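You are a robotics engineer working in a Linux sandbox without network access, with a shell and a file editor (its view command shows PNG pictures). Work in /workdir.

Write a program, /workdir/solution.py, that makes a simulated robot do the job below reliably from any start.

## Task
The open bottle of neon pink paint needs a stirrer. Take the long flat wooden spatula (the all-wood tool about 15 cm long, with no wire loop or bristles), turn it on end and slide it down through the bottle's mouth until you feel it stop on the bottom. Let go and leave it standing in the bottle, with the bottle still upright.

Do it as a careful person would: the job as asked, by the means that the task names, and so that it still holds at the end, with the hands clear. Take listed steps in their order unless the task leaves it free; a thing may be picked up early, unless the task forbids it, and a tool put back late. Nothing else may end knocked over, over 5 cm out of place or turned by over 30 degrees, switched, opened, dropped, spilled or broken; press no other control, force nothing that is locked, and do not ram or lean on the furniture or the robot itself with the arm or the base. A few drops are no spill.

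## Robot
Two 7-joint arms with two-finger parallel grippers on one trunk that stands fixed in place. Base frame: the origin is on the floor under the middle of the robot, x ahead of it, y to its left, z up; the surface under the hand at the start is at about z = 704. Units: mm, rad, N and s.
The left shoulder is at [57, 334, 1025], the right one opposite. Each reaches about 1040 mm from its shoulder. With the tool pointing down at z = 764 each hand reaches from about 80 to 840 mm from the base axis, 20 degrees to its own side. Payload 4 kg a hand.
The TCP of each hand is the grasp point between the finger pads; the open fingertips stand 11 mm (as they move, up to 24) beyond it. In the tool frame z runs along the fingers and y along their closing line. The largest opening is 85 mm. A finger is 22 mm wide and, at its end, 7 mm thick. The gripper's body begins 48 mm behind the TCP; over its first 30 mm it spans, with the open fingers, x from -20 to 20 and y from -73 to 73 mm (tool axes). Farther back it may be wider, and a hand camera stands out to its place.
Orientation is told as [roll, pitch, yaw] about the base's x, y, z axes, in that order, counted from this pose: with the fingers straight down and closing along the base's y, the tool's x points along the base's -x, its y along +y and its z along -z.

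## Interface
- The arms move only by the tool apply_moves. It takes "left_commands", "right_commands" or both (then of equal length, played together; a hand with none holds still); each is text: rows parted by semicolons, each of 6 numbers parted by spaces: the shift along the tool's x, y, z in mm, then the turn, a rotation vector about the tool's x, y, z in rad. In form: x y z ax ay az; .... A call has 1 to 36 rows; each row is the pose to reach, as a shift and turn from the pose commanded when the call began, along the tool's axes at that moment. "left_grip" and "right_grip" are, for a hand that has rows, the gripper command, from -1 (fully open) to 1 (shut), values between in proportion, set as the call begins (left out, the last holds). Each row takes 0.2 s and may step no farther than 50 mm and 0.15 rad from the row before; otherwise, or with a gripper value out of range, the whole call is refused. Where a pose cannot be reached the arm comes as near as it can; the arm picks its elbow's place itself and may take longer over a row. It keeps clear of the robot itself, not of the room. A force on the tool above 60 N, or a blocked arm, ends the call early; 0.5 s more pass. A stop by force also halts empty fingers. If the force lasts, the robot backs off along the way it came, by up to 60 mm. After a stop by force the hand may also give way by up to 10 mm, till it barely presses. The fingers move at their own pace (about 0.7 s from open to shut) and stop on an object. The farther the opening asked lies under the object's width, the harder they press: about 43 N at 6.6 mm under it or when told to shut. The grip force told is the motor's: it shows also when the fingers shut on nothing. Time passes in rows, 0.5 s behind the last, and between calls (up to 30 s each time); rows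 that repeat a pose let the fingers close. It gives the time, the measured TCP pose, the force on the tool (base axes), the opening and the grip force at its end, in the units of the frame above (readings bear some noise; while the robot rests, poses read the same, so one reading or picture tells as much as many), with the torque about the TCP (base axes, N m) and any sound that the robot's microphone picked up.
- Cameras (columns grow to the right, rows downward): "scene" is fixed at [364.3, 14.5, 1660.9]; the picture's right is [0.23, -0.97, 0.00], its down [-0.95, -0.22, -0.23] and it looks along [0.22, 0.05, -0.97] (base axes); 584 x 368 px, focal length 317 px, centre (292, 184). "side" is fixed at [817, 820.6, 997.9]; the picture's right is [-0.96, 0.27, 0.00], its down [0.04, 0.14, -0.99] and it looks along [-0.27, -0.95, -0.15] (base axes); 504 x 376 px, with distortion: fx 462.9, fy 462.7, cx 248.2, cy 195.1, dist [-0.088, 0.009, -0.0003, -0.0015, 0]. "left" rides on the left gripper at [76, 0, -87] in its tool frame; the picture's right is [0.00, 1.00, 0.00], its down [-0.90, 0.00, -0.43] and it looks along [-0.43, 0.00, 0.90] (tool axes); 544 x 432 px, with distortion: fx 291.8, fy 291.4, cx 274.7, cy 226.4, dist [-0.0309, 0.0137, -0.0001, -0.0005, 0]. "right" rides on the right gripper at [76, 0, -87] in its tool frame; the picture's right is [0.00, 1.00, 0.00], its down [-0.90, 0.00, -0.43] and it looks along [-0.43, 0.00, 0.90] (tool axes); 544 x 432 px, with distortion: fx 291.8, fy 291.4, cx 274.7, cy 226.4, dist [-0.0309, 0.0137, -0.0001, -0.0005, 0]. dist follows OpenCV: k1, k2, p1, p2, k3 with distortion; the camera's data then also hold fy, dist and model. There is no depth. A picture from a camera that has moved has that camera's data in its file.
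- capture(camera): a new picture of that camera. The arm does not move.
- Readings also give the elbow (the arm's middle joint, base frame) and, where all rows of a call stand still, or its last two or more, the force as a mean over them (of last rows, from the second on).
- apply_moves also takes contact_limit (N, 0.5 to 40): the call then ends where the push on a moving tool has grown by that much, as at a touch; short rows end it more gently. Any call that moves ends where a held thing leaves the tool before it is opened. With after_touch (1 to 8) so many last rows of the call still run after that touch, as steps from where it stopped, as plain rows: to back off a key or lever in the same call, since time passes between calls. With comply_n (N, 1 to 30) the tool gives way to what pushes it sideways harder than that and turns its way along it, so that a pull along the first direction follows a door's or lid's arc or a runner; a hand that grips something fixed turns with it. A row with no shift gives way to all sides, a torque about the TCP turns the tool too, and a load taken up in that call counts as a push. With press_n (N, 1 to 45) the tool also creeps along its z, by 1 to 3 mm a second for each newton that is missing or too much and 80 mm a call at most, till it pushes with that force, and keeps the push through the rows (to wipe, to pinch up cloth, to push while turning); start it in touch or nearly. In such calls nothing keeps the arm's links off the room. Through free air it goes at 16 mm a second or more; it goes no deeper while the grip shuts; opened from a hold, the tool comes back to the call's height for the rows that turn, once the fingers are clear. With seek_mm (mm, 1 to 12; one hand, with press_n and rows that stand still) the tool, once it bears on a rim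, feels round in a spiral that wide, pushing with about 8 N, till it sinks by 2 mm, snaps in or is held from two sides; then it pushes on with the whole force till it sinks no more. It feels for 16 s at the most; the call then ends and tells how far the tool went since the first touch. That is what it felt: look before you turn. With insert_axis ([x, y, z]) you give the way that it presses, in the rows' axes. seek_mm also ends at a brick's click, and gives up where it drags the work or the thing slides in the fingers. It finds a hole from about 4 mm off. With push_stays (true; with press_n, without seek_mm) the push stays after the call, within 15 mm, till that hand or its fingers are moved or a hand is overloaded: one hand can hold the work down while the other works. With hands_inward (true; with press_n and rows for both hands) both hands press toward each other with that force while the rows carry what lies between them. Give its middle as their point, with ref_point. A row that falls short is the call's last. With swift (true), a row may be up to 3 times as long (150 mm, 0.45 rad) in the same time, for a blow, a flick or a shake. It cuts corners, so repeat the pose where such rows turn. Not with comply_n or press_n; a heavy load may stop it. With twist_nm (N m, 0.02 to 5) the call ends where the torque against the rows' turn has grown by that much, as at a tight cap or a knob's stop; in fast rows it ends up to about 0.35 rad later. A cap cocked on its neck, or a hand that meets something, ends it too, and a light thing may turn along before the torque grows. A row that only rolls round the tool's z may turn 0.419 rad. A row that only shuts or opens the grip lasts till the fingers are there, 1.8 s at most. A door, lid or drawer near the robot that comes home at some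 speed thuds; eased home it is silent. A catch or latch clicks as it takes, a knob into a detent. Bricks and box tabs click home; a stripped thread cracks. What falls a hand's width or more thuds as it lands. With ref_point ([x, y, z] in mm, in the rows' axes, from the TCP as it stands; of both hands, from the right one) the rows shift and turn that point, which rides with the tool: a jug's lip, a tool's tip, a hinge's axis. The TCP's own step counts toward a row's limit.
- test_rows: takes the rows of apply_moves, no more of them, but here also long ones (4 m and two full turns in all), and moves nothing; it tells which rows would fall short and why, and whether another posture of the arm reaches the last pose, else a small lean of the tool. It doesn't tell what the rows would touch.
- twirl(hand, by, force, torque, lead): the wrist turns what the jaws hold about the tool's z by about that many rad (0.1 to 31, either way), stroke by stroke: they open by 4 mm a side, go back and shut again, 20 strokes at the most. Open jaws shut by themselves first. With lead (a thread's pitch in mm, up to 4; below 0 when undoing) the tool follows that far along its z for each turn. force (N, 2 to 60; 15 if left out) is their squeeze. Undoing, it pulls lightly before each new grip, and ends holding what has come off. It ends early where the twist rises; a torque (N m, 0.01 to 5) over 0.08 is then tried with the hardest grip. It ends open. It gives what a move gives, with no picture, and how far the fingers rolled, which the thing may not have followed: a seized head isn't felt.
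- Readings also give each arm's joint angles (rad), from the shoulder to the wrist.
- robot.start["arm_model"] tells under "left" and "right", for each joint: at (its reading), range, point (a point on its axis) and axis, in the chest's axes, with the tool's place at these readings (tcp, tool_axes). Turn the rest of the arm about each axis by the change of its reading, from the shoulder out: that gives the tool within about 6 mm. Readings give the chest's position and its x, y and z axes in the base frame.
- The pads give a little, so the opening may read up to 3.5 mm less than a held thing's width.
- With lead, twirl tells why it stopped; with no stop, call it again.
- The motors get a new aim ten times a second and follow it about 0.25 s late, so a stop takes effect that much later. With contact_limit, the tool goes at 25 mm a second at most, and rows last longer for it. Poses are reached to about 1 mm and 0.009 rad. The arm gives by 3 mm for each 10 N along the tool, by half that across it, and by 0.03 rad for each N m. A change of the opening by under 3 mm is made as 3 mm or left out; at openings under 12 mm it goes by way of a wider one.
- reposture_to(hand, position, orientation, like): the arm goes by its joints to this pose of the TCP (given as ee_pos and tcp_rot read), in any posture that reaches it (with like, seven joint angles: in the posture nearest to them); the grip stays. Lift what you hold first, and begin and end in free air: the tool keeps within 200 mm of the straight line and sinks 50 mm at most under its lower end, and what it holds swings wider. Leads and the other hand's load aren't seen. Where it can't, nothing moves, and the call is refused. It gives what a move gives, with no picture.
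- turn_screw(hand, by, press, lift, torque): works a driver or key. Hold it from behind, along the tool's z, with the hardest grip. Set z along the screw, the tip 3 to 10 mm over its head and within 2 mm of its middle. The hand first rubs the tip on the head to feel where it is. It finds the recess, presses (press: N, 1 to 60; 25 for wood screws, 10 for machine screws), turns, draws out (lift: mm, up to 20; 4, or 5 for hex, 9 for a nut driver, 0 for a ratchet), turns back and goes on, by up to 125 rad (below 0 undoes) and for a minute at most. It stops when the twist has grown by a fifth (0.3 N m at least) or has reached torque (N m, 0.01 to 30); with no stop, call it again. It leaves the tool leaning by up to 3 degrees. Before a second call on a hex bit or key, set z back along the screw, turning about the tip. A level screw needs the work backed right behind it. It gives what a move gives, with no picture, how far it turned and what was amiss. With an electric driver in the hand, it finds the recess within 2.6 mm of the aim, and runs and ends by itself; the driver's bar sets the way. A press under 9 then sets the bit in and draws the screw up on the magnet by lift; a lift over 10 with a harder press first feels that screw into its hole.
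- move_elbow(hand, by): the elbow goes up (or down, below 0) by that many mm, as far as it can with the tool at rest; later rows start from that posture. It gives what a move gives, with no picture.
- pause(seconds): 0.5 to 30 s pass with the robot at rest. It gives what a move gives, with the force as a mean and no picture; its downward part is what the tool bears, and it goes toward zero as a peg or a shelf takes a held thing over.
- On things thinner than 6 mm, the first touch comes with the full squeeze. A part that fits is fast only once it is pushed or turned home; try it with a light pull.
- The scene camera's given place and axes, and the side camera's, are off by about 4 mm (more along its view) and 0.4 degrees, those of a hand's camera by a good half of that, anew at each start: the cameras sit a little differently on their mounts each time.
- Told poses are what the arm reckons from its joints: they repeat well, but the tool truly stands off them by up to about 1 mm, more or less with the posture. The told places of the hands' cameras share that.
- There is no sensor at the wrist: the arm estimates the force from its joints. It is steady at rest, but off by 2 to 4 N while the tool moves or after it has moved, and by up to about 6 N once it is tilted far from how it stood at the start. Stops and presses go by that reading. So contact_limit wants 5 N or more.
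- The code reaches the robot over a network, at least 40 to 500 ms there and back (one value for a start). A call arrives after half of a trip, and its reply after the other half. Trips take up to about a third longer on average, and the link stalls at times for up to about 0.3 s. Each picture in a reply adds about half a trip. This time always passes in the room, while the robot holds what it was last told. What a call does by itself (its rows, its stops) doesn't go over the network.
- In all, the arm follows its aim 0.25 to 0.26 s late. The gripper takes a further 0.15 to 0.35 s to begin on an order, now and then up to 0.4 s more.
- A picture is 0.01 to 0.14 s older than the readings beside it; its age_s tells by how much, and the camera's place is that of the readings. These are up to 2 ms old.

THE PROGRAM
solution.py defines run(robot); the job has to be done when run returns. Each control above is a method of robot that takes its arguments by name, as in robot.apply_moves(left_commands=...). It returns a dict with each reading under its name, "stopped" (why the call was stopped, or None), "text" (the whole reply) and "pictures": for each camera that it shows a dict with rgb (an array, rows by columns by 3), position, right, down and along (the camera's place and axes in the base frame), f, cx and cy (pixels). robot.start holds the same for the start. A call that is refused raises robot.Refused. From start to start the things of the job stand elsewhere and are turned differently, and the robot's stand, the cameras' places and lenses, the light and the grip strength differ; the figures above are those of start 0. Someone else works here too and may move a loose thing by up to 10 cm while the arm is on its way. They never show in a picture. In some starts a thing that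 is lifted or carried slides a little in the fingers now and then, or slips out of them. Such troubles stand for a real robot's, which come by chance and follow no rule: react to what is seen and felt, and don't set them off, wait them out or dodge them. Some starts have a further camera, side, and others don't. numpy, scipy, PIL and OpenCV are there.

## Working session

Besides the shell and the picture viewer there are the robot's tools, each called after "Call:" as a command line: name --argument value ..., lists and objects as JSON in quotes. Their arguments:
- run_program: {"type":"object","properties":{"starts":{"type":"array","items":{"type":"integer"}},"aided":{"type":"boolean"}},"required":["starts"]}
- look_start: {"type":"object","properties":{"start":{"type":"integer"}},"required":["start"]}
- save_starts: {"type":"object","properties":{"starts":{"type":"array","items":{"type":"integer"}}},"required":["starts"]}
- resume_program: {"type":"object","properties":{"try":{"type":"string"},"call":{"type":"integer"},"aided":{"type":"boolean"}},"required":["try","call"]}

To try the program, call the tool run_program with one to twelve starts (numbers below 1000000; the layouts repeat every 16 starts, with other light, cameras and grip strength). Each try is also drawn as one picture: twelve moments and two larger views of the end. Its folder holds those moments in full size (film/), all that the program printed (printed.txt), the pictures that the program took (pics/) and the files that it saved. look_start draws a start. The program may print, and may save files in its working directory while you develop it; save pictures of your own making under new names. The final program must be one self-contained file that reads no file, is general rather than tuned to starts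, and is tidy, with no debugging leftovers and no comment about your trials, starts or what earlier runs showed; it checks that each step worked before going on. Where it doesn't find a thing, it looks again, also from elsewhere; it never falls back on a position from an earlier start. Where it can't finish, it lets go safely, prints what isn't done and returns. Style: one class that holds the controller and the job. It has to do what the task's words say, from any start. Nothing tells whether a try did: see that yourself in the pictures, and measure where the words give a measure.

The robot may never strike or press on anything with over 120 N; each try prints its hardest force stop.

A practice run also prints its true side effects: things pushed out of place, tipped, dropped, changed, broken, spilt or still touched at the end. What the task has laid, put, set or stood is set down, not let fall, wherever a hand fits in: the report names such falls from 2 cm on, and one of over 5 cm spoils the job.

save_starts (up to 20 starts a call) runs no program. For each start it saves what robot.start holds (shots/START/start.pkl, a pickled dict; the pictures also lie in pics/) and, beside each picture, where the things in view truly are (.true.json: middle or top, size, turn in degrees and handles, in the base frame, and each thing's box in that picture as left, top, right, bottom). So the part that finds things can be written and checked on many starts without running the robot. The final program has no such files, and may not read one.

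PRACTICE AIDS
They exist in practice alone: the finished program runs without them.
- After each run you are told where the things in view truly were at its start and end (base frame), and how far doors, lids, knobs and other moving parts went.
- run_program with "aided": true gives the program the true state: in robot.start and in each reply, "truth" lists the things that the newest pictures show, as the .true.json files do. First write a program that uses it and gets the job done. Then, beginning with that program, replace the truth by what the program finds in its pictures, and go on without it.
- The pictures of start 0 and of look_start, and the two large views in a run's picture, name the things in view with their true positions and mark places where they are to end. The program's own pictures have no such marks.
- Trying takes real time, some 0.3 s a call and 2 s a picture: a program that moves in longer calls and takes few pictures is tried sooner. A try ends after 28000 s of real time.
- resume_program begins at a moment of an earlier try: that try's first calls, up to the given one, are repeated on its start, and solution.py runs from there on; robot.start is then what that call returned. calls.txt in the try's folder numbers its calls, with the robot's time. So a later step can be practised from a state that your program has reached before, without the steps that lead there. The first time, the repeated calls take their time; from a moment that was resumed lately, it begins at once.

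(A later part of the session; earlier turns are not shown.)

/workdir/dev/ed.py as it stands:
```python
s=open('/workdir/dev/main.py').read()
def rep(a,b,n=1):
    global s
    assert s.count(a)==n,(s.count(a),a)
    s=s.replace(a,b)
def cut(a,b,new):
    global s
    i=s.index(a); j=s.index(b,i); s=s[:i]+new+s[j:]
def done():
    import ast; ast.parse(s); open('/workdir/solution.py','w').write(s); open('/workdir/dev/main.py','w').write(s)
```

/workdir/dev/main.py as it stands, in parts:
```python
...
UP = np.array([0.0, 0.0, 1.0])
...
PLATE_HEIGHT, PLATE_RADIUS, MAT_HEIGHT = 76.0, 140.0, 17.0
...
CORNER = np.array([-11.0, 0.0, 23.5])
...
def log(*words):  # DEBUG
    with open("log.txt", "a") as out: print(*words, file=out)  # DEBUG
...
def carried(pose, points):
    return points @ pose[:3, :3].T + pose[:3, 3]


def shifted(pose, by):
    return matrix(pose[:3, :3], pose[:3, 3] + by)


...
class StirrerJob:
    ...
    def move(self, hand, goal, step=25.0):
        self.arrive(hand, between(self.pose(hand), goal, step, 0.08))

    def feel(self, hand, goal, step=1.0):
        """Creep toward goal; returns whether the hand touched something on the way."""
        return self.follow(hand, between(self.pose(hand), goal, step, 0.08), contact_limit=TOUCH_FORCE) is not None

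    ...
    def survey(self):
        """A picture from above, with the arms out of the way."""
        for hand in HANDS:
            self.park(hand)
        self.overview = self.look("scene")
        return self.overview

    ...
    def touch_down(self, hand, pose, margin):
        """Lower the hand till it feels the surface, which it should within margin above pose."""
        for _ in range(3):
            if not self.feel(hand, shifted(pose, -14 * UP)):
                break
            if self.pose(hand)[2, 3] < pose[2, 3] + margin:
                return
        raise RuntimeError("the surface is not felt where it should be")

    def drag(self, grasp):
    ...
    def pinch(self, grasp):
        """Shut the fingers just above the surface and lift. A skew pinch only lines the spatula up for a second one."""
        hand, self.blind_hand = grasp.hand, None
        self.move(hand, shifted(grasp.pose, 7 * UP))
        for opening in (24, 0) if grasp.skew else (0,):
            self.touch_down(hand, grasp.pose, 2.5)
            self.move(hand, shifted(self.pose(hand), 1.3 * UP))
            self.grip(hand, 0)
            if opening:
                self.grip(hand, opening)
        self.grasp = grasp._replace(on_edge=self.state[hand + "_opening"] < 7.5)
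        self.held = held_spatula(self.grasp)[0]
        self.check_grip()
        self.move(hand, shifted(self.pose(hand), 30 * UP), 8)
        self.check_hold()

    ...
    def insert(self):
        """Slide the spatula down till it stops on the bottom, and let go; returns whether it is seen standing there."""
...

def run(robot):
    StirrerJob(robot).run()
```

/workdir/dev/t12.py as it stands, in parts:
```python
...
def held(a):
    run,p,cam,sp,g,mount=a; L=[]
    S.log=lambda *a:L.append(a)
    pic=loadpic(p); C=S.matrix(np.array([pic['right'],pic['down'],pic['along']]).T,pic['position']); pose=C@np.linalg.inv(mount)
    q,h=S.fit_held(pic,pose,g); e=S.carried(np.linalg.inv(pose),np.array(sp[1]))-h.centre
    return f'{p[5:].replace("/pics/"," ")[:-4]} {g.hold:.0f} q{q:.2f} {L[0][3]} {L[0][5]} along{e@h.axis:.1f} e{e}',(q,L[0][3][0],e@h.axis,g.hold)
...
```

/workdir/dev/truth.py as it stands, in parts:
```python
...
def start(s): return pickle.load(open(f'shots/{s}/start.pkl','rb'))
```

Call:
run_program --starts '[100,101,102,103,104,105,106,107]'

```text
start 100: the program ran to its end; ended at 74 s after 38 calls; force stops 0; side effects: none; picture: runs/020_start100/film.png
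truly, at the start (base frame, mm): wooden modelling spatula middle [805.0, 257.0, 783.0], turned 167.0 degrees; pink paint top [550.0, 107.0, 708.0], turned -96.0 degrees; dry clay scrap middle [760.0, 441.0, 777.0], turned 135.0 degrees; dry clay scrap middle [760.0, 423.0, 773.0], turned -155.0 degrees; dry clay scrap middle [766.0, 449.0, 769.0], turned 132.0 degrees; dry clay scrap middle [763.0, 436.0, 762.0], turned 163.0 degrees; dry clay scrap middle [775.0, 405.0, 772.0], turned -115.0 degrees; dry clay scrap middle [783.0, 451.0, 777.0], turned 108.0 degrees; dry clay scrap middle [768.0, 415.0, 762.0], turned -148.0 degrees; dry clay scrap middle [786.0, 433.0, 774.0], turned -61.0 degrees; flat wooden stick middle [801.0, 429.0, 788.0], turned 22.0 degrees; dry clay scrap middle [789.0, 402.0, 778.0], turned -14.0 degrees; dry clay scrap middle [777.0, 453.0, 762.0], turned 109.0 degrees; dry clay scrap middle [789.0, 459.0, 768.0], turned 86.0 degrees; dry clay scrap middle [788.0, 430.0, 762.0], turned -100.0 degrees; dry clay scrap middle [788.0, 405.0, 762.0], turned -90.0 degrees
truly, at the end (base frame, mm): wooden modelling spatula middle [542.0, 105.0, 782.0], turned -175.0 degrees; pink paint top [550.0, 107.0, 708.0], turned -96.0 degrees; crimson paint cap middle [690.0, -393.0, 894.0], turned -90.0 degrees; crimson paint bottle middle [690.0, -393.0, 821.0], turned -90.0 degrees; brown jar lid middle [634.0, -593.0, 772.0], turned -90.0 degrees; neon yellow paint cap middle [722.0, -317.0, 854.0], turned -90.0 degrees; neon pink paint cap middle [450.0, -180.0, 715.0], turned -90.0 degrees; brown slip jar middle [634.0, -593.0, 740.0], turned -90.0 degrees; blue paint tube middle [690.0, -256.0, 813.0], turned -98.0 degrees; neon yellow paint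 bottle middle [722.0, -317.0, 800.0], turned -90.0 degrees; white eraser middle [445.0, -728.0, 710.0], turned 5.0 degrees; fixative spray middle [762.0, -394.0, 814.0], turned -98.0 degrees; purple pastel block middle [505.0, -730.0, 713.0], turned -10.0 degrees
truly, parts that move: turntable plate turns from 0 (shut) to 360 (open) degrees: -0 at the start, -0.5 to 0.1 on the way, 0.1 at the end
The spatula stands in the bottle.

start 101: the program ran to its end; ended at 167 s after 98 calls; force stops 0; side effects: none; picture: runs/020_start101/film.png
truly, at the start (base frame, mm): wooden modelling spatula middle [715.0, 154.0, 783.0], turned -69.0 degrees; pink paint top [604.0, -92.0, 708.0], turned -115.0 degrees; neon pink paint bottle middle [604.0, -92.0, 766.0], turned -115.0 degrees; blue paint tube middle [640.0, -306.0, 813.0], turned -98.0 degrees; white tissue ball middle [645.0, -242.0, 770.0], turned -90.0 degrees; lime pencil middle [715.0, -160.0, 803.0], turned 0.0 degrees; black pastel box middle [698.0, -213.0, 770.0], turned -78.0 degrees; dark purple paint cap middle [735.0, -280.0, 845.0], turned -90.0 degrees; glue cap middle [748.0, -218.0, 825.0], turned -90.0 degrees; neon yellow paint cap middle [672.0, -367.0, 854.0], turned -90.0 degrees; neon pink paint cap middle [400.0, -230.0, 715.0], turned -90.0 degrees; blue tube's cap middle [640.0, -306.0, 752.0], turned -98.0 degrees; small glue bottle middle [748.0, -218.0, 782.0], turned -90.0 degrees; dark purple paint bottle middle [735.0, -280.0, 794.0], turned -90.0 degrees; neon yellow paint bottle middle [672.0, -367.0, 800.0], turned -90.0 degrees; crimson paint cap middle [640.0, -443.0, 894.0], turned -90.0 degrees
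truly, at the end (base frame, mm): wooden modelling spatula middle [605.0, -101.0, 783.0], turned -77.0 degrees; pink paint top [604.0, -92.0, 708.0], turned -115.0 degrees; crimson paint cap middle [640.0, -443.0, 894.0], turned -90.0 degrees; crimson paint bottle middle [640.0, -443.0, 821.0], turned -90.0 degrees; neon yellow paint cap middle [672.0, -367.0, 854.0], turned -90.0 degrees; fixative spray button middle [712.0, -444.0, 902.0], slid to -0.0 (shut 0.0, open 3.0); blue paint tube middle [640.0, -306.0, 813.0], turned -98.0 degrees; neon pink paint cap middle [400.0, -230.0, 715.0], turned -90.0 degrees; neon yellow paint bottle middle [672.0, -367.0, 800.0], turned -90.0 degrees; brown jar lid middle [584.0, -643.0, 772.0], turned -90.0 degrees; fixative spray middle [712.0, -444.0, 814.0], turned -98.0 degrees; blue tube's cap middle [640.0, -306.0, 752.0], turned -98.0 degrees; brown slip jar middle [584.0, -643.0, 740.0], turned -90.0 degrees; dry clay scrap middle [710.0, 391.0, 777.0], turned 135.0 degrees; white tissue ball middle [645.0, -242.0, 770.0], turned -90.0 degrees; dry clay scrap middle [710.0, 373.0, 773.0], turned -155.0 degrees
truly, parts that move: fixative spray button slides from 0 (shut) to 3 (open) mm: -0 at the start, -0 to -0 on the way, -0 at the end; turntable plate turns from 0 (shut) to 360 (open) degrees: -0 at the start, -0 to 1.8 on the way, 1.8 at the end
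Trouble: the spatula is not in the fingers
Trouble: the spatula is not in the fingers
Trouble: the spatula is not in the fingers
The spatula stands in the bottle.

start 102: the program ran to its end; ended at 119 s after 61 calls; force stops 0; side effects: none; picture: runs/020_start102/film.png
truly, at the start (base frame, mm): wooden modelling spatula middle [936.0, 87.0, 783.0], turned 32.0 degrees; pink paint top [653.0, -11.0, 708.0], turned 174.0 degrees; neon pink paint cap middle [500.0, -280.0, 715.0], turned -90.0 degrees; blue paint tube middle [740.0, -356.0, 813.0], turned -98.0 degrees; white tissue ball middle [745.0, -292.0, 770.0], turned -90.0 degrees; blue tube's cap middle [740.0, -356.0, 752.0], turned -98.0 degrees; neon yellow paint cap middle [772.0, -417.0, 854.0], turned -90.0 degrees; black pastel box middle [798.0, -263.0, 770.0], turned -78.0 degrees; lime pencil middle [815.0, -210.0, 803.0], turned 0.0 degrees; neon pink paint bottle middle [653.0, -11.0, 766.0], turned 174.0 degrees; dark purple paint cap middle [835.0, -330.0, 845.0], turned -90.0 degrees; crimson paint cap middle [740.0, -493.0, 894.0], turned -90.0 degrees; neon yellow paint bottle middle [772.0, -417.0, 800.0], turned -90.0 degrees; glue cap middle [848.0, -268.0, 825.0], turned -90.0 degrees; dry clay scrap middle [810.0, 323.0, 773.0], turned -155.0 degrees; dry clay scrap middle [810.0, 341.0, 777.0], turned 135.0 degrees
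truly, at the end (base frame, mm): wooden modelling spatula middle [661.0, -10.0, 783.0], turned -5.0 degrees; pink paint top [653.0, -11.0, 708.0], turned 174.0 degrees; neon pink paint cap middle [500.0, -280.0, 715.0], turned -90.0 degrees; crimson paint cap middle [740.0, -493.0, 894.0], turned -90.0 degrees; crimson paint bottle middle [740.0, -493.0, 821.0], turned -90.0 degrees; neon yellow paint cap middle [772.0, -417.0, 854.0], turned -90.0 degrees; blue paint tube middle [740.0, -356.0, 813.0], turned -98.0 degrees
truly, parts that move: turntable plate turns from 0 (shut) to 360 (open) degrees: -0 at the start, -0.7 to 0.5 on the way, -0.5 at the end; mist bottle button slides from 0 (shut) to 6 (open) mm: -0 at the start, -0 to -0 on the way, -0 at the end
The spatula stands in the bottle.

start 103: the program ran to its end; ended at 120 s after 70 calls; force stops 0; side effects: none; picture: runs/020_start103/film.png
truly, at the start (base frame, mm): wooden modelling spatula middle [777.0, 207.0, 783.0], turned 2.0 degrees; pink paint top [536.0, 23.0, 708.0], turned -43.0 degrees; neon pink paint bottle middle [536.0, 23.0, 766.0], turned -43.0 degrees; neon pink paint cap middle [450.0, -230.0, 715.0], turned -90.0 degrees; white tissue ball middle [695.0, -242.0, 770.0], turned -90.0 degrees; lime pencil middle [765.0, -160.0, 803.0], turned 0.0 degrees; blue paint tube middle [690.0, -306.0, 813.0], turned -98.0 degrees; black pastel box middle [748.0, -213.0, 770.0], turned -78.0 degrees; dry clay scrap middle [760.0, 374.0, 773.0], turned -155.0 degrees; glue cap middle [798.0, -218.0, 825.0], turned -90.0 degrees; dry clay scrap middle [760.0, 391.0, 777.0], turned 135.0 degrees; blue tube's cap middle [690.0, -306.0, 752.0], turned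 -98.0 degrees; dry clay scrap middle [775.0, 355.0, 772.0], turned -115.0 degrees; dark purple paint cap middle [785.0, -280.0, 845.0], turned -90.0 degrees; dry clay scrap middle [768.0, 365.0, 762.0], turned -148.0 degrees; dry clay scrap middle [762.0, 386.0, 762.0], turned 163.0 degrees
truly, at the end (base frame, mm): wooden modelling spatula middle [529.0, 26.0, 782.0], turned 151.0 degrees; pink paint top [536.0, 23.0, 708.0], turned -43.0 degrees; crimson paint cap middle [690.0, -443.0, 894.0], turned -90.0 degrees; neon pink paint cap middle [450.0, -230.0, 715.0], turned -90.0 degrees; crimson paint bottle middle [690.0, -443.0, 821.0], turned -90.0 degrees; neon yellow paint cap middle [722.0, -367.0, 854.0], turned -90.0 degrees; fixative spray button middle [762.0, -444.0, 902.0], slid to -0.0 (shut 0.0, open 3.0); blue paint tube middle [690.0, -306.0, 813.0], turned -98.0 degrees; brown jar lid middle [634.0, -643.0, 772.0], turned -90.0 degrees; neon yellow paint bottle middle [722.0, -367.0, 800.0], turned -90.0 degrees; blue tube's cap middle [690.0, -306.0, 752.0], turned -98.0 degrees; fixative spray middle [762.0, -444.0, 814.0], turned -98.0 degrees; brown slip jar middle [634.0, -643.0, 740.0], turned -90.0 degrees
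truly, parts that move: fixative spray button slides from 0 (shut) to 3 (open) mm: -0 at the start, -0 to -0 on the way, -0 at the end; turntable plate turns from 0 (shut) to 360 (open) degrees: -0 at the start, -0 to 1.4 on the way, 1.4 at the end
The spatula is no longer where it was.
The spatula stands in the bottle.

start 104: the program ran to its end; ended at 636 s after 275 calls; force stops 0; side effects: none; picture: runs/020_start104/film.png
truly, at the start (base frame, mm): wooden modelling spatula middle [744.0, 88.0, 783.0], turned -48.0 degrees; pink paint top [535.0, -138.0, 708.0], turned 159.0 degrees; blue paint tube middle [690.0, -356.0, 813.0], turned -98.0 degrees; neon yellow paint cap middle [722.0, -417.0, 854.0], turned -90.0 degrees; white tissue ball middle [695.0, -292.0, 770.0], turned -90.0 degrees; crimson paint cap middle [690.0, -493.0, 894.0], turned -90.0 degrees; dark purple paint cap middle [785.0, -330.0, 845.0], turned -90.0 degrees; blue tube's cap middle [690.0, -356.0, 752.0], turned -98.0 degrees; neon pink paint bottle middle [535.0, -138.0, 766.0], turned 159.0 degrees; neon yellow paint bottle middle [722.0, -417.0, 800.0], turned -90.0 degrees; glue cap middle [798.0, -268.0, 825.0], turned -90.0 degrees; black pastel box middle [748.0, -263.0, 770.0], turned -78.0 degrees; lime pencil middle [765.0, -210.0, 803.0], turned 0.0 degrees; neon pink paint cap middle [450.0, -280.0, 715.0], turned -90.0 degrees; crimson paint bottle middle [690.0, -493.0, 821.0], turned -90.0 degrees; dark purple paint bottle middle [785.0, -330.0, 794.0], turned -90.0 degrees
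truly, at the end (base frame, mm): wooden modelling spatula middle [717.0, 135.0, 786.0], turned -14.0 degrees; pink paint top [535.0, -138.0, 708.0], turned 159.0 degrees; crimson paint cap middle [690.0, -493.0, 894.0], turned -90.0 degrees; neon pink paint cap middle [450.0, -280.0, 715.0], turned -90.0 degrees; crimson paint bottle middle [690.0, -493.0, 821.0], turned -90.0 degrees; neon yellow paint cap middle [722.0, -417.0, 854.0], turned -90.0 degrees; blue paint tube middle [690.0, -356.0, 813.0], turned -98.0 degrees; fixative spray button middle [762.0, -494.0, 902.0], slid to -0.0 (shut 0.0, open 3.0); neon yellow paint bottle middle [722.0, -417.0, 800.0], turned -90.0 degrees; blue tube's cap middle [690.0, -356.0, 752.0], turned -98.0 degrees; neon pink paint bottle middle [535.0, -138.0, 766.0], turned 159.0 degrees; white tissue ball middle [695.0, -292.0, 770.0], turned -90.0 degrees; brown jar lid middle [634.0, -693.0, 772.0], turned -90.0 degrees; fixative spray middle [762.0, -494.0, 814.0], turned -98.0 degrees
truly, parts that move: fixative spray button slides from 0 (shut) to 3 (open) mm: -0 at the start, -0 to -0 on the way, -0 at the end; turntable plate turns from 0 (shut) to 360 (open) degrees: -0 at the start, -0.6 to 0.7 on the way, 0.6 at the end; palette lid turns from 0 (shut) to 178 (open) degrees: -0 at the start, -0 to -0 on the way, -0 at the end
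The spatula is no longer where it was.
Trouble: the spatula is not in the fingers
Trouble: the spatula is not in the fingers
Trouble: the surface is not felt where it should be
Trouble: the surface is not felt where it should be
Trouble: the surface is not felt where it should be
Trouble: the surface is not felt where it should be
Trouble: the surface is not felt where it should be
Trouble: the surface is not felt where it should be
Trouble: the surface is not felt where it should be
Trouble: the surface is not felt where it should be
Trouble: the surface is not felt where it should be
Trouble: the surface is not felt where it should be
Trouble: the surface is not felt where it should be
Trouble: the surface is not felt where it should be
Trouble: the surface is not felt where it should be
Trouble: the surface is not felt where it should be
Trouble: the surface is not felt where it should be
Trouble: the surface is not felt where it should be
Trouble: the surface is not felt where it should be
Trouble: the surface is not felt where it should be
Trouble: the surface is not felt where it should be
Trouble: the surface is not felt where it should be
Not done: the spatula does not stand in the bottle.

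start 105: the program ran to its end; ended at 128 s after 63 calls; force stops 0; side effects: none; picture: runs/020_start105/film.png
truly, at the start (base frame, mm): wooden modelling spatula middle [815.0, 122.0, 783.0], turned 22.0 degrees; pink paint top [419.0, 41.0, 708.0], turned -67.0 degrees; dry clay scrap middle [710.0, 391.0, 777.0], turned 135.0 degrees; dry clay scrap middle [710.0, 373.0, 773.0], turned -155.0 degrees; dry clay scrap middle [725.0, 355.0, 772.0], turned -115.0 degrees; dry clay scrap middle [716.0, 399.0, 769.0], turned 132.0 degrees; dry clay scrap middle [713.0, 386.0, 762.0], turned 163.0 degrees; dry clay scrap middle [718.0, 365.0, 762.0], turned -148.0 degrees; dry clay scrap middle [739.0, 352.0, 778.0], turned -14.0 degrees; dry clay scrap middle [733.0, 401.0, 777.0], turned 108.0 degrees; dry clay scrap middle [736.0, 383.0, 774.0], turned -61.0 degrees; flat wooden stick middle [751.0, 379.0, 788.0], turned 22.0 degrees; blue paint tube middle [640.0, -306.0, 813.0], turned -98.0 degrees; dry clay scrap middle [727.0, 403.0, 762.0], turned 109.0 degrees; dry clay scrap middle [738.0, 355.0, 762.0], turned -90.0 degrees; lime pencil middle [715.0, -160.0, 803.0], turned 0.0 degrees
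truly, at the end (base frame, mm): wooden modelling spatula middle [411.0, 39.0, 783.0], turned -173.0 degrees; pink paint top [419.0, 41.0, 708.0], turned -67.0 degrees; crimson paint cap middle [640.0, -443.0, 894.0], turned -90.0 degrees; crimson paint bottle middle [640.0, -443.0, 821.0], turned -90.0 degrees; neon yellow paint cap middle [672.0, -367.0, 854.0], turned -90.0 degrees; fixative spray button middle [712.0, -444.0, 902.0], slid to -0.0 (shut 0.0, open 3.0); blue paint tube middle [640.0, -306.0, 813.0], turned -98.0 degrees; neon pink paint cap middle [400.0, -230.0, 715.0], turned -90.0 degrees; neon yellow paint bottle middle [672.0, -367.0, 800.0], turned -90.0 degrees; brown jar lid middle [584.0, -643.0, 772.0], turned -90.0 degrees; fixative spray middle [712.0, -444.0, 814.0], turned -98.0 degrees; blue tube's cap middle [640.0, -306.0, 752.0], turned -98.0 degrees; brown slip jar middle [584.0, -643.0, 740.0], turned -90.0 degrees; dry clay scrap middle [710.0, 391.0, 777.0], turned 135.0 degrees; white tissue ball middle [645.0, -242.0, 770.0], turned -90.0 degrees; dry clay scrap middle [710.0, 373.0, 773.0], turned -155.0 degrees
truly, parts that move: fixative spray button slides from 0 (shut) to 3 (open) mm: -0 at the start, -0 to -0 on the way, -0 at the end; turntable plate turns from 0 (shut) to 360 (open) degrees: -0 at the start, -0 to 1 on the way, 0.7 at the end; mist bottle button slides from 0 (shut) to 6 (open) mm: -0 at the start, -0 to -0 on the way, -0 at the end
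The spatula stands in the bottle.

start 106: the program ran to its end; ended at 125 s after 63 calls; force stops 0; side effects: none; picture: runs/020_start106/film.png
truly, at the start (base frame, mm): wooden modelling spatula middle [783.0, 264.0, 783.0], turned -87.0 degrees; pink paint top [434.0, -96.0, 708.0], turned 27.0 degrees; neon pink paint bottle middle [434.0, -96.0, 766.0], turned 27.0 degrees; blue paint tube middle [690.0, -256.0, 813.0], turned -98.0 degrees; white tissue ball middle [695.0, -192.0, 770.0], turned -90.0 degrees; neon pink paint cap middle [450.0, -180.0, 715.0], turned -90.0 degrees; neon yellow paint cap middle [722.0, -317.0, 854.0], turned -90.0 degrees; dry clay scrap middle [760.0, 423.0, 773.0], turned -155.0 degrees; dry clay scrap middle [775.0, 405.0, 772.0], turned -115.0 degrees; lime pencil middle [765.0, -110.0, 803.0], turned 0.0 degrees; dark purple paint cap middle [785.0, -230.0, 845.0], turned -90.0 degrees; dry clay scrap middle [760.0, 441.0, 777.0], turned 135.0 degrees; dry clay scrap middle [789.0, 402.0, 778.0], turned -14.0 degrees; dry clay scrap middle [768.0, 415.0, 762.0], turned -148.0 degrees; glue cap middle [798.0, -168.0, 825.0], turned -90.0 degrees; black pastel box middle [748.0, -163.0, 770.0], turned -78.0 degrees
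truly, at the end (base frame, mm): wooden modelling spatula middle [428.0, -91.0, 782.0], turned 136.0 degrees; pink paint top [434.0, -96.0, 708.0], turned 27.0 degrees; crimson paint cap middle [690.0, -393.0, 894.0], turned -90.0 degrees; crimson paint bottle middle [690.0, -393.0, 821.0], turned -90.0 degrees; brown jar lid middle [634.0, -593.0, 772.0], turned -90.0 degrees; neon yellow paint cap middle [722.0, -317.0, 854.0], turned -90.0 degrees; fixative spray button middle [762.0, -394.0, 902.0], slid to -0.0 (shut 0.0, open 3.0); neon pink paint cap middle [450.0, -180.0, 715.0], turned -90.0 degrees; brown slip jar middle [634.0, -593.0, 740.0], turned -90.0 degrees; blue paint tube middle [690.0, -256.0, 813.0], turned -98.0 degrees; neon yellow paint bottle middle [722.0, -317.0, 800.0], turned -90.0 degrees; white eraser middle [445.0, -728.0, 710.0], turned 5.0 degrees; neon pink paint bottle middle [434.0, -96.0, 766.0], turned 27.0 degrees; fixative spray middle [762.0, -394.0, 814.0], turned -98.0 degrees; purple pastel block middle [505.0, -730.0, 713.0], turned -10.0 degrees
truly, parts that move: fixative spray button slides from 0 (shut) to 3 (open) mm: -0 at the start, -0 to -0 on the way, -0 at the end; palette lid turns from 0 (shut) to 178 (open) degrees: -0 at the start, -0 to -0 on the way, -0 at the end; turntable plate turns from 0 (shut) to 360 (open) degrees: -0 at the start, -1.3 to 1.7 on the way, -0.9 at the end
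The spatula stands in the bottle.

start 107: the program ran to its end; ended at 215 s after 88 calls; force stops 0; side effects: none; picture: runs/020_start107/film.png
truly, at the start (base frame, mm): wooden modelling spatula middle [798.0, 215.0, 783.0], turned -54.0 degrees; pink paint top [375.0, -73.0, 708.0], turned -66.0 degrees; blue paint tube middle [640.0, -306.0, 813.0], turned -98.0 degrees; white tissue ball middle [645.0, -242.0, 770.0], turned -90.0 degrees; dry clay scrap middle [710.0, 374.0, 773.0], turned -155.0 degrees; lime pencil middle [715.0, -160.0, 803.0], turned 0.0 degrees; neon yellow paint cap middle [672.0, -367.0, 854.0], turned -90.0 degrees; dry clay scrap middle [710.0, 391.0, 777.0], turned 135.0 degrees; dark purple paint cap middle [735.0, -280.0, 845.0], turned -90.0 degrees; neon pink paint bottle middle [375.0, -73.0, 766.0], turned -66.0 degrees; dry clay scrap middle [725.0, 355.0, 772.0], turned -115.0 degrees; black pastel box middle [698.0, -213.0, 770.0], turned -78.0 degrees; neon pink paint cap middle [400.0, -230.0, 715.0], turned -90.0 degrees; glue cap middle [748.0, -218.0, 825.0], turned -90.0 degrees; dry clay scrap middle [739.0, 352.0, 778.0], turned -14.0 degrees; dry clay scrap middle [718.0, 365.0, 762.0], turned -148.0 degrees
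truly, at the end (base frame, mm): wooden modelling spatula middle [377.0, -80.0, 782.0], turned -72.0 degrees; pink paint top [375.0, -73.0, 708.0], turned -66.0 degrees; crimson paint cap middle [640.0, -443.0, 894.0], turned -90.0 degrees; crimson paint bottle middle [640.0, -443.0, 821.0], turned -90.0 degrees; neon yellow paint cap middle [672.0, -367.0, 854.0], turned -90.0 degrees; fixative spray button middle [712.0, -444.0, 902.0], slid to -0.0 (shut 0.0, open 3.0); blue paint tube middle [640.0, -306.0, 813.0], turned -98.0 degrees; neon pink paint cap middle [400.0, -230.0, 715.0], turned -90.0 degrees; neon yellow paint bottle middle [672.0, -367.0, 800.0], turned -90.0 degrees; brown jar lid middle [584.0, -643.0, 772.0], turned -90.0 degrees; fixative spray middle [712.0, -444.0, 814.0], turned -98.0 degrees; blue tube's cap middle [640.0, -306.0, 752.0], turned -98.0 degrees; brown slip jar middle [584.0, -643.0, 740.0], turned -90.0 degrees; dry clay scrap middle [710.0, 391.0, 777.0], turned 135.0 degrees; white tissue ball middle [645.0, -242.0, 770.0], turned -90.0 degrees; dry clay scrap middle [710.0, 374.0, 773.0], turned -155.0 degrees
truly, parts that move: fixative spray button slides from 0 (shut) to 3 (open) mm: -0 at the start, -0 to -0 on the way, -0 at the end; palette lid turns from 0 (shut) to 178 (open) degrees: -0 at the start, -0 to -0 on the way, -0 at the end; turntable plate turns from 0 (shut) to 360 (open) degrees: -0 at the start, -0.6 to -0 on the way, -0.6 at the end; varnish spray button slides from 0 (shut) to 3 (open) mm: -0 at the start, -0 to -0 on the way, -0 at the end
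The spatula is no longer where it was.
The spatula stands in the bottle.
```

View /workdir/runs/020_start104/film.png

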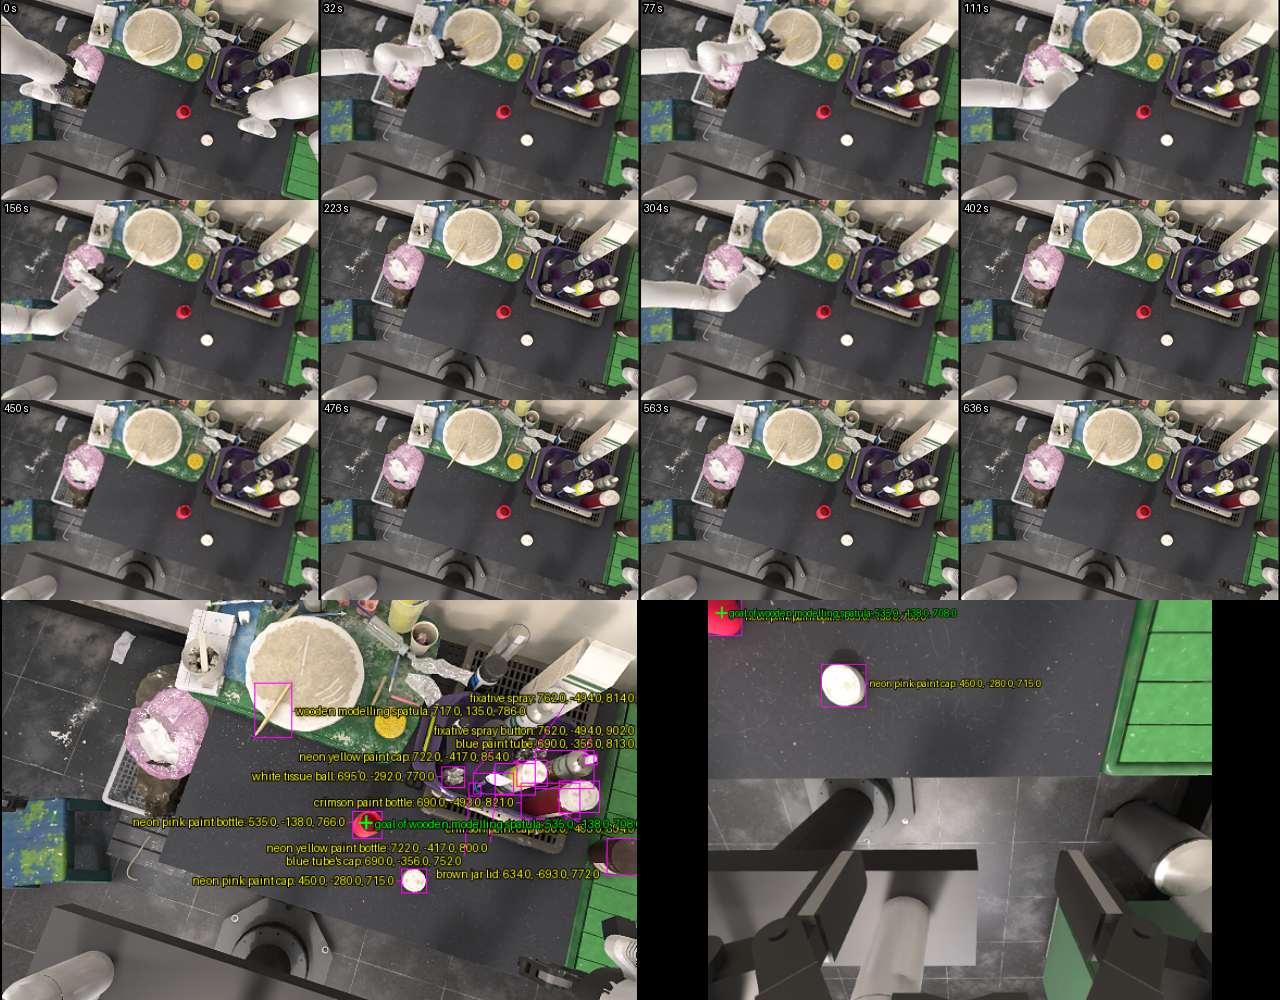

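```bash
cd /workdir; sed -n 50,82p runs/020_start104/calls.txt | tr '\n' ';'; ls runs/020_start104/pics/*.png | xargs -n1 basename | head -30 | tr '\n' ' '
```

```text
50 93.8 s apply_moves;51 94.1 s test_rows;52 98.8 s apply_moves;53 99.2 s capture;54 100.6 s test_rows;55 104.9 s apply_moves;56 106.7 s apply_moves;57 107.0 s capture;58 110.3 s apply_moves;59 110.7 s capture;60 112.5 s apply_moves;61 117.5 s apply_moves;62 117.8 s test_rows;63 122.5 s apply_moves;64 122.9 s capture;65 124.4 s test_rows;66 128.9 s apply_moves;67 130.9 s apply_moves;68 131.2 s capture;69 134.7 s apply_moves;70 135.0 s capture;71 137.0 s apply_moves;72 142.1 s apply_moves;73 142.5 s test_rows;74 147.3 s apply_moves;75 147.6 s capture;76 149.2 s test_rows;77 153.8 s apply_moves;78 155.6 s apply_moves;79 155.9 s capture;80 159.1 s apply_moves;81 159.5 s capture;82 161.3 s apply_moves;000_left.png 000_right.png 000_scene.png 000_side.png 007_scene.png 012_left.png 017_left.png 020_left.png 022_left.png 027_left.png 030_left.png 038_left.png 045_scene.png 050_left.png 053_left.png 061_left.png 068_scene.png 073_left.png 075_left.png 082_scene.png 087_left.png 089_left.png 095_scene.png 100_left.png 102_left.png 108_scene.png 112_left.png 115_left.png 121_scene.png 125_left.png xargs: basename: terminated by signal 13
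```

```bash
cd /workdir; python - <<'E'
import sys; sys.path.insert(0,'/workdir/dev')
from ed import *
rep('''        raise RuntimeError("the surface is not felt where it should be")
''','''        self.dead_ends.append((hand, pose))
        raise RuntimeError("the surface is not felt where it should be")
''')
rep('''        self.move(hand, shifted(grasp.pose, 7 * UP))
        for opening in (24, 0) if grasp.skew else (0,):
            self.touch_down(hand, grasp.pose, 2.5)
''','''        offset = carried(grasp.pose, CORNER) - self.plate
        overhangs = abs(offset[2]) < 10 and np.linalg.norm(offset) > PLATE_RADIUS - 20
        self.move(hand, shifted(grasp.pose, 7 * UP))
        for opening in (24, 0) if grasp.skew else (0,):
            if overhangs:  # past the turntable's rim there is no surface to feel
                self.feel(hand, shifted(grasp.pose, -1.0 * UP))
            else:
                self.touch_down(hand, grasp.pose, 2.5)
''')
done()
E
```

```text
(no output)
```

Call:
resume_program --try "020_start104" --call 52 --aided true

```text
start 104: the program ran to its end; ended at 241 s after 72 calls; force stops 0; side effects: none; picture: runs/021_start104/film.png
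truly, at the start (base frame, mm): wooden modelling spatula middle [744.0, 88.0, 783.0], turned -48.0 degrees; pink paint top [535.0, -138.0, 708.0], turned 159.0 degrees; blue paint tube middle [690.0, -356.0, 813.0], turned -98.0 degrees; neon yellow paint cap middle [722.0, -417.0, 854.0], turned -90.0 degrees; white tissue ball middle [695.0, -292.0, 770.0], turned -90.0 degrees; crimson paint cap middle [690.0, -493.0, 894.0], turned -90.0 degrees; dark purple paint cap middle [785.0, -330.0, 845.0], turned -90.0 degrees; blue tube's cap middle [690.0, -356.0, 752.0], turned -98.0 degrees; neon pink paint bottle middle [535.0, -138.0, 766.0], turned 159.0 degrees; neon yellow paint bottle middle [722.0, -417.0, 800.0], turned -90.0 degrees; glue cap middle [798.0, -268.0, 825.0], turned -90.0 degrees; black pastel box middle [748.0, -263.0, 770.0], turned -78.0 degrees; lime pencil middle [765.0, -210.0, 803.0], turned 0.0 degrees; neon pink paint cap middle [450.0, -280.0, 715.0], turned -90.0 degrees; crimson paint bottle middle [690.0, -493.0, 821.0], turned -90.0 degrees; dark purple paint bottle middle [785.0, -330.0, 794.0], turned -90.0 degrees
truly, at the end (base frame, mm): wooden modelling spatula middle [531.0, -147.0, 783.0], turned -119.0 degrees; pink paint top [535.0, -138.0, 708.0], turned 159.0 degrees; crimson paint cap middle [690.0, -493.0, 894.0], turned -90.0 degrees; neon pink paint cap middle [450.0, -280.0, 715.0], turned -90.0 degrees; crimson paint bottle middle [690.0, -493.0, 821.0], turned -90.0 degrees; neon yellow paint cap middle [722.0, -417.0, 854.0], turned -90.0 degrees; blue paint tube middle [690.0, -356.0, 813.0], turned -98.0 degrees; fixative spray button middle [762.0, -494.0, 902.0], slid to -0.0 (shut 0.0, open 3.0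); neon yellow paint bottle middle [722.0, -417.0, 800.0], turned -90.0 degrees; blue tube's cap middle [690.0, -356.0, 752.0], turned -98.0 degrees; neon pink paint bottle middle [535.0, -138.0, 766.0], turned 159.0 degrees; white tissue ball middle [695.0, -292.0, 770.0], turned -90.0 degrees; brown jar lid middle [634.0, -693.0, 772.0], turned -90.0 degrees; fixative spray middle [762.0, -494.0, 814.0], turned -98.0 degrees
truly, parts that move: fixative spray button slides from 0 (shut) to 3 (open) mm: -0 at the start, -0 to -0 on the way, -0 at the end; turntable plate turns from 0 (shut) to 360 (open) degrees: -0 at the start, -0.6 to 0.2 on the way, -0.6 at the end; palette lid turns from 0 (shut) to 178 (open) degrees: -0 at the start, -0 to -0 on the way, -0 at the end
Trouble: the spatula is not in the fingers
The spatula stands in the bottle.
```

```bash
cd /workdir; python dev/show.py runs/021_start104 | sed -E 's/\| -> centre[^|]*//g; s/\| route[^|]*//g; s/stopped in row [0-9]+ \([a-z ]+\): the held[^|]*/LEFT /g' | fold -w 250; grep -h "left the tool\|held thing left" runs/01[789]*/log.txt runs/021*/log.txt | sed -E 's/ F .*stopped in/ /; s/\(.*//' 
```

```text
== runs/021_start104
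S:S717,137,786/-15/90 | hover ('left', False, 45.0) [50. 0.] | L:S717,137,786/-15/90 | L:S717,137,786/-15/90 | L:S717,137,815/-15/91 | hold43.8 | held 0.717 [-2.6 -0.3] [-0.1 2.6] | lay ([500., 84., 709.]), ([ 0.6, 0.8, -0. ]), on_edge=False) | S:S50
0,84,767/-129/91 | t133.6 STOP z707.3 touch | hover ('left', True, 12.0) [50. 0.] | L:S500,83,710/-129/90 | L:S500,83,710/-129/90 | t161.1 STOP z703.8 touch | weak grip 0.0 31.4 | TROUBLE the spatula is not in the fingers | S:S497,80,710/-129/90 | ho
ver ('left', True, 12.0) [50. 0.] | L:S497,80,710/-129/90 | hover ('left', True, 12.0) [50. 0.] | L:S497,80,710/-129/90 | L:S497,80,710/-129/90 | t198.9 STOP z703.5 touch | L:S497,79,728/-130/91 | hold14.5 | held 0.88 [5.3 0.4] [ 0.7 -1.7] | L:S533,-
97,930/110/90 | hold15.1 | held 0.791 [6. 0.4] [ 0.9 -2.7] | L:S531,-145,916/-123/90 | hold13.9 | held 0.788 [5.7 0.4] [ 0.2 -2.1] | L:S532,-145,840/-118/90 | hold14.9 | inside 0.015 | mouth 0.167 | t226.8 STOP z842.1 touch | t229.0 STOP z842.2 touch
 | tip [ 535.4 -140.4 706.8] | L:S534,-145,783/-86/90 | hold15.0 | L:S531,-147,783/-119/91 | mouth 0.128 
   t 110.5 left corner [508.   80.9 734.7]  row 4 
   t 161.2 left corner [ 527.1   66.  1024.6]  row 13 
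   t 213.1 left corner [ 550.     5.1 1033. ]  row 24 
   t 68.3 left corner [479.2 262.6 823.3]  row 5 
   t 98.7 left corner [427.8 190.7 797.6]  row 4 
   t 128.0 left corner [427.4 169.8 799.2]  row 4 
   t 78.1 right corner [482.6   1.3 799.6]  row 4 
   t 81.8 left corner [533.5  68.3 816. ]  row 6 
   t 122.2 left corner [491.6  73.3 734.1]  row 4 
   t 126.5 right corner [534.6  63.  808.1]  row 5 
```

```bash
cd /workdir; cat > dev/dropper.py <<'E'
# practice only: solution.py that lets go of the spatula near the rim, then stops
s=open('/workdir/dev/main.py').read()
s=s[:s.index('def run(robot):')]+'''
class Done(Exception):
    pass


class Dropper(StirrerJob):
    def follow(self, hand, poses, **options):
        if self.grasp and len(poses) > 6:
            radius = 125 + 90 * ((self.robot.start["left_ee_pos"][0] * 7.31) % 1)
            far = [np.linalg.norm((carried(p, self.held.centre) - self.plate)[:2]) > radius for p in poses]
            if any(far):
                k = max(far.index(True), 1)
                log("DROP at", radius, carried(poses[k], self.held.centre) - self.plate)
                super().follow(hand, poses[:k])
                self.grasp = None
                super().follow(hand, poses[k:k + 4], **{hand + "_grip": 0.0})
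                self.survey()
                raise Done
        return super().follow(hand, poses, **options)


def run(robot):
    with suppress(Done):
        Dropper(robot).run()
'''
open('/workdir/solution.py','w').write(s)
E
python dev/dropper.py
```

```text
(no output)
```

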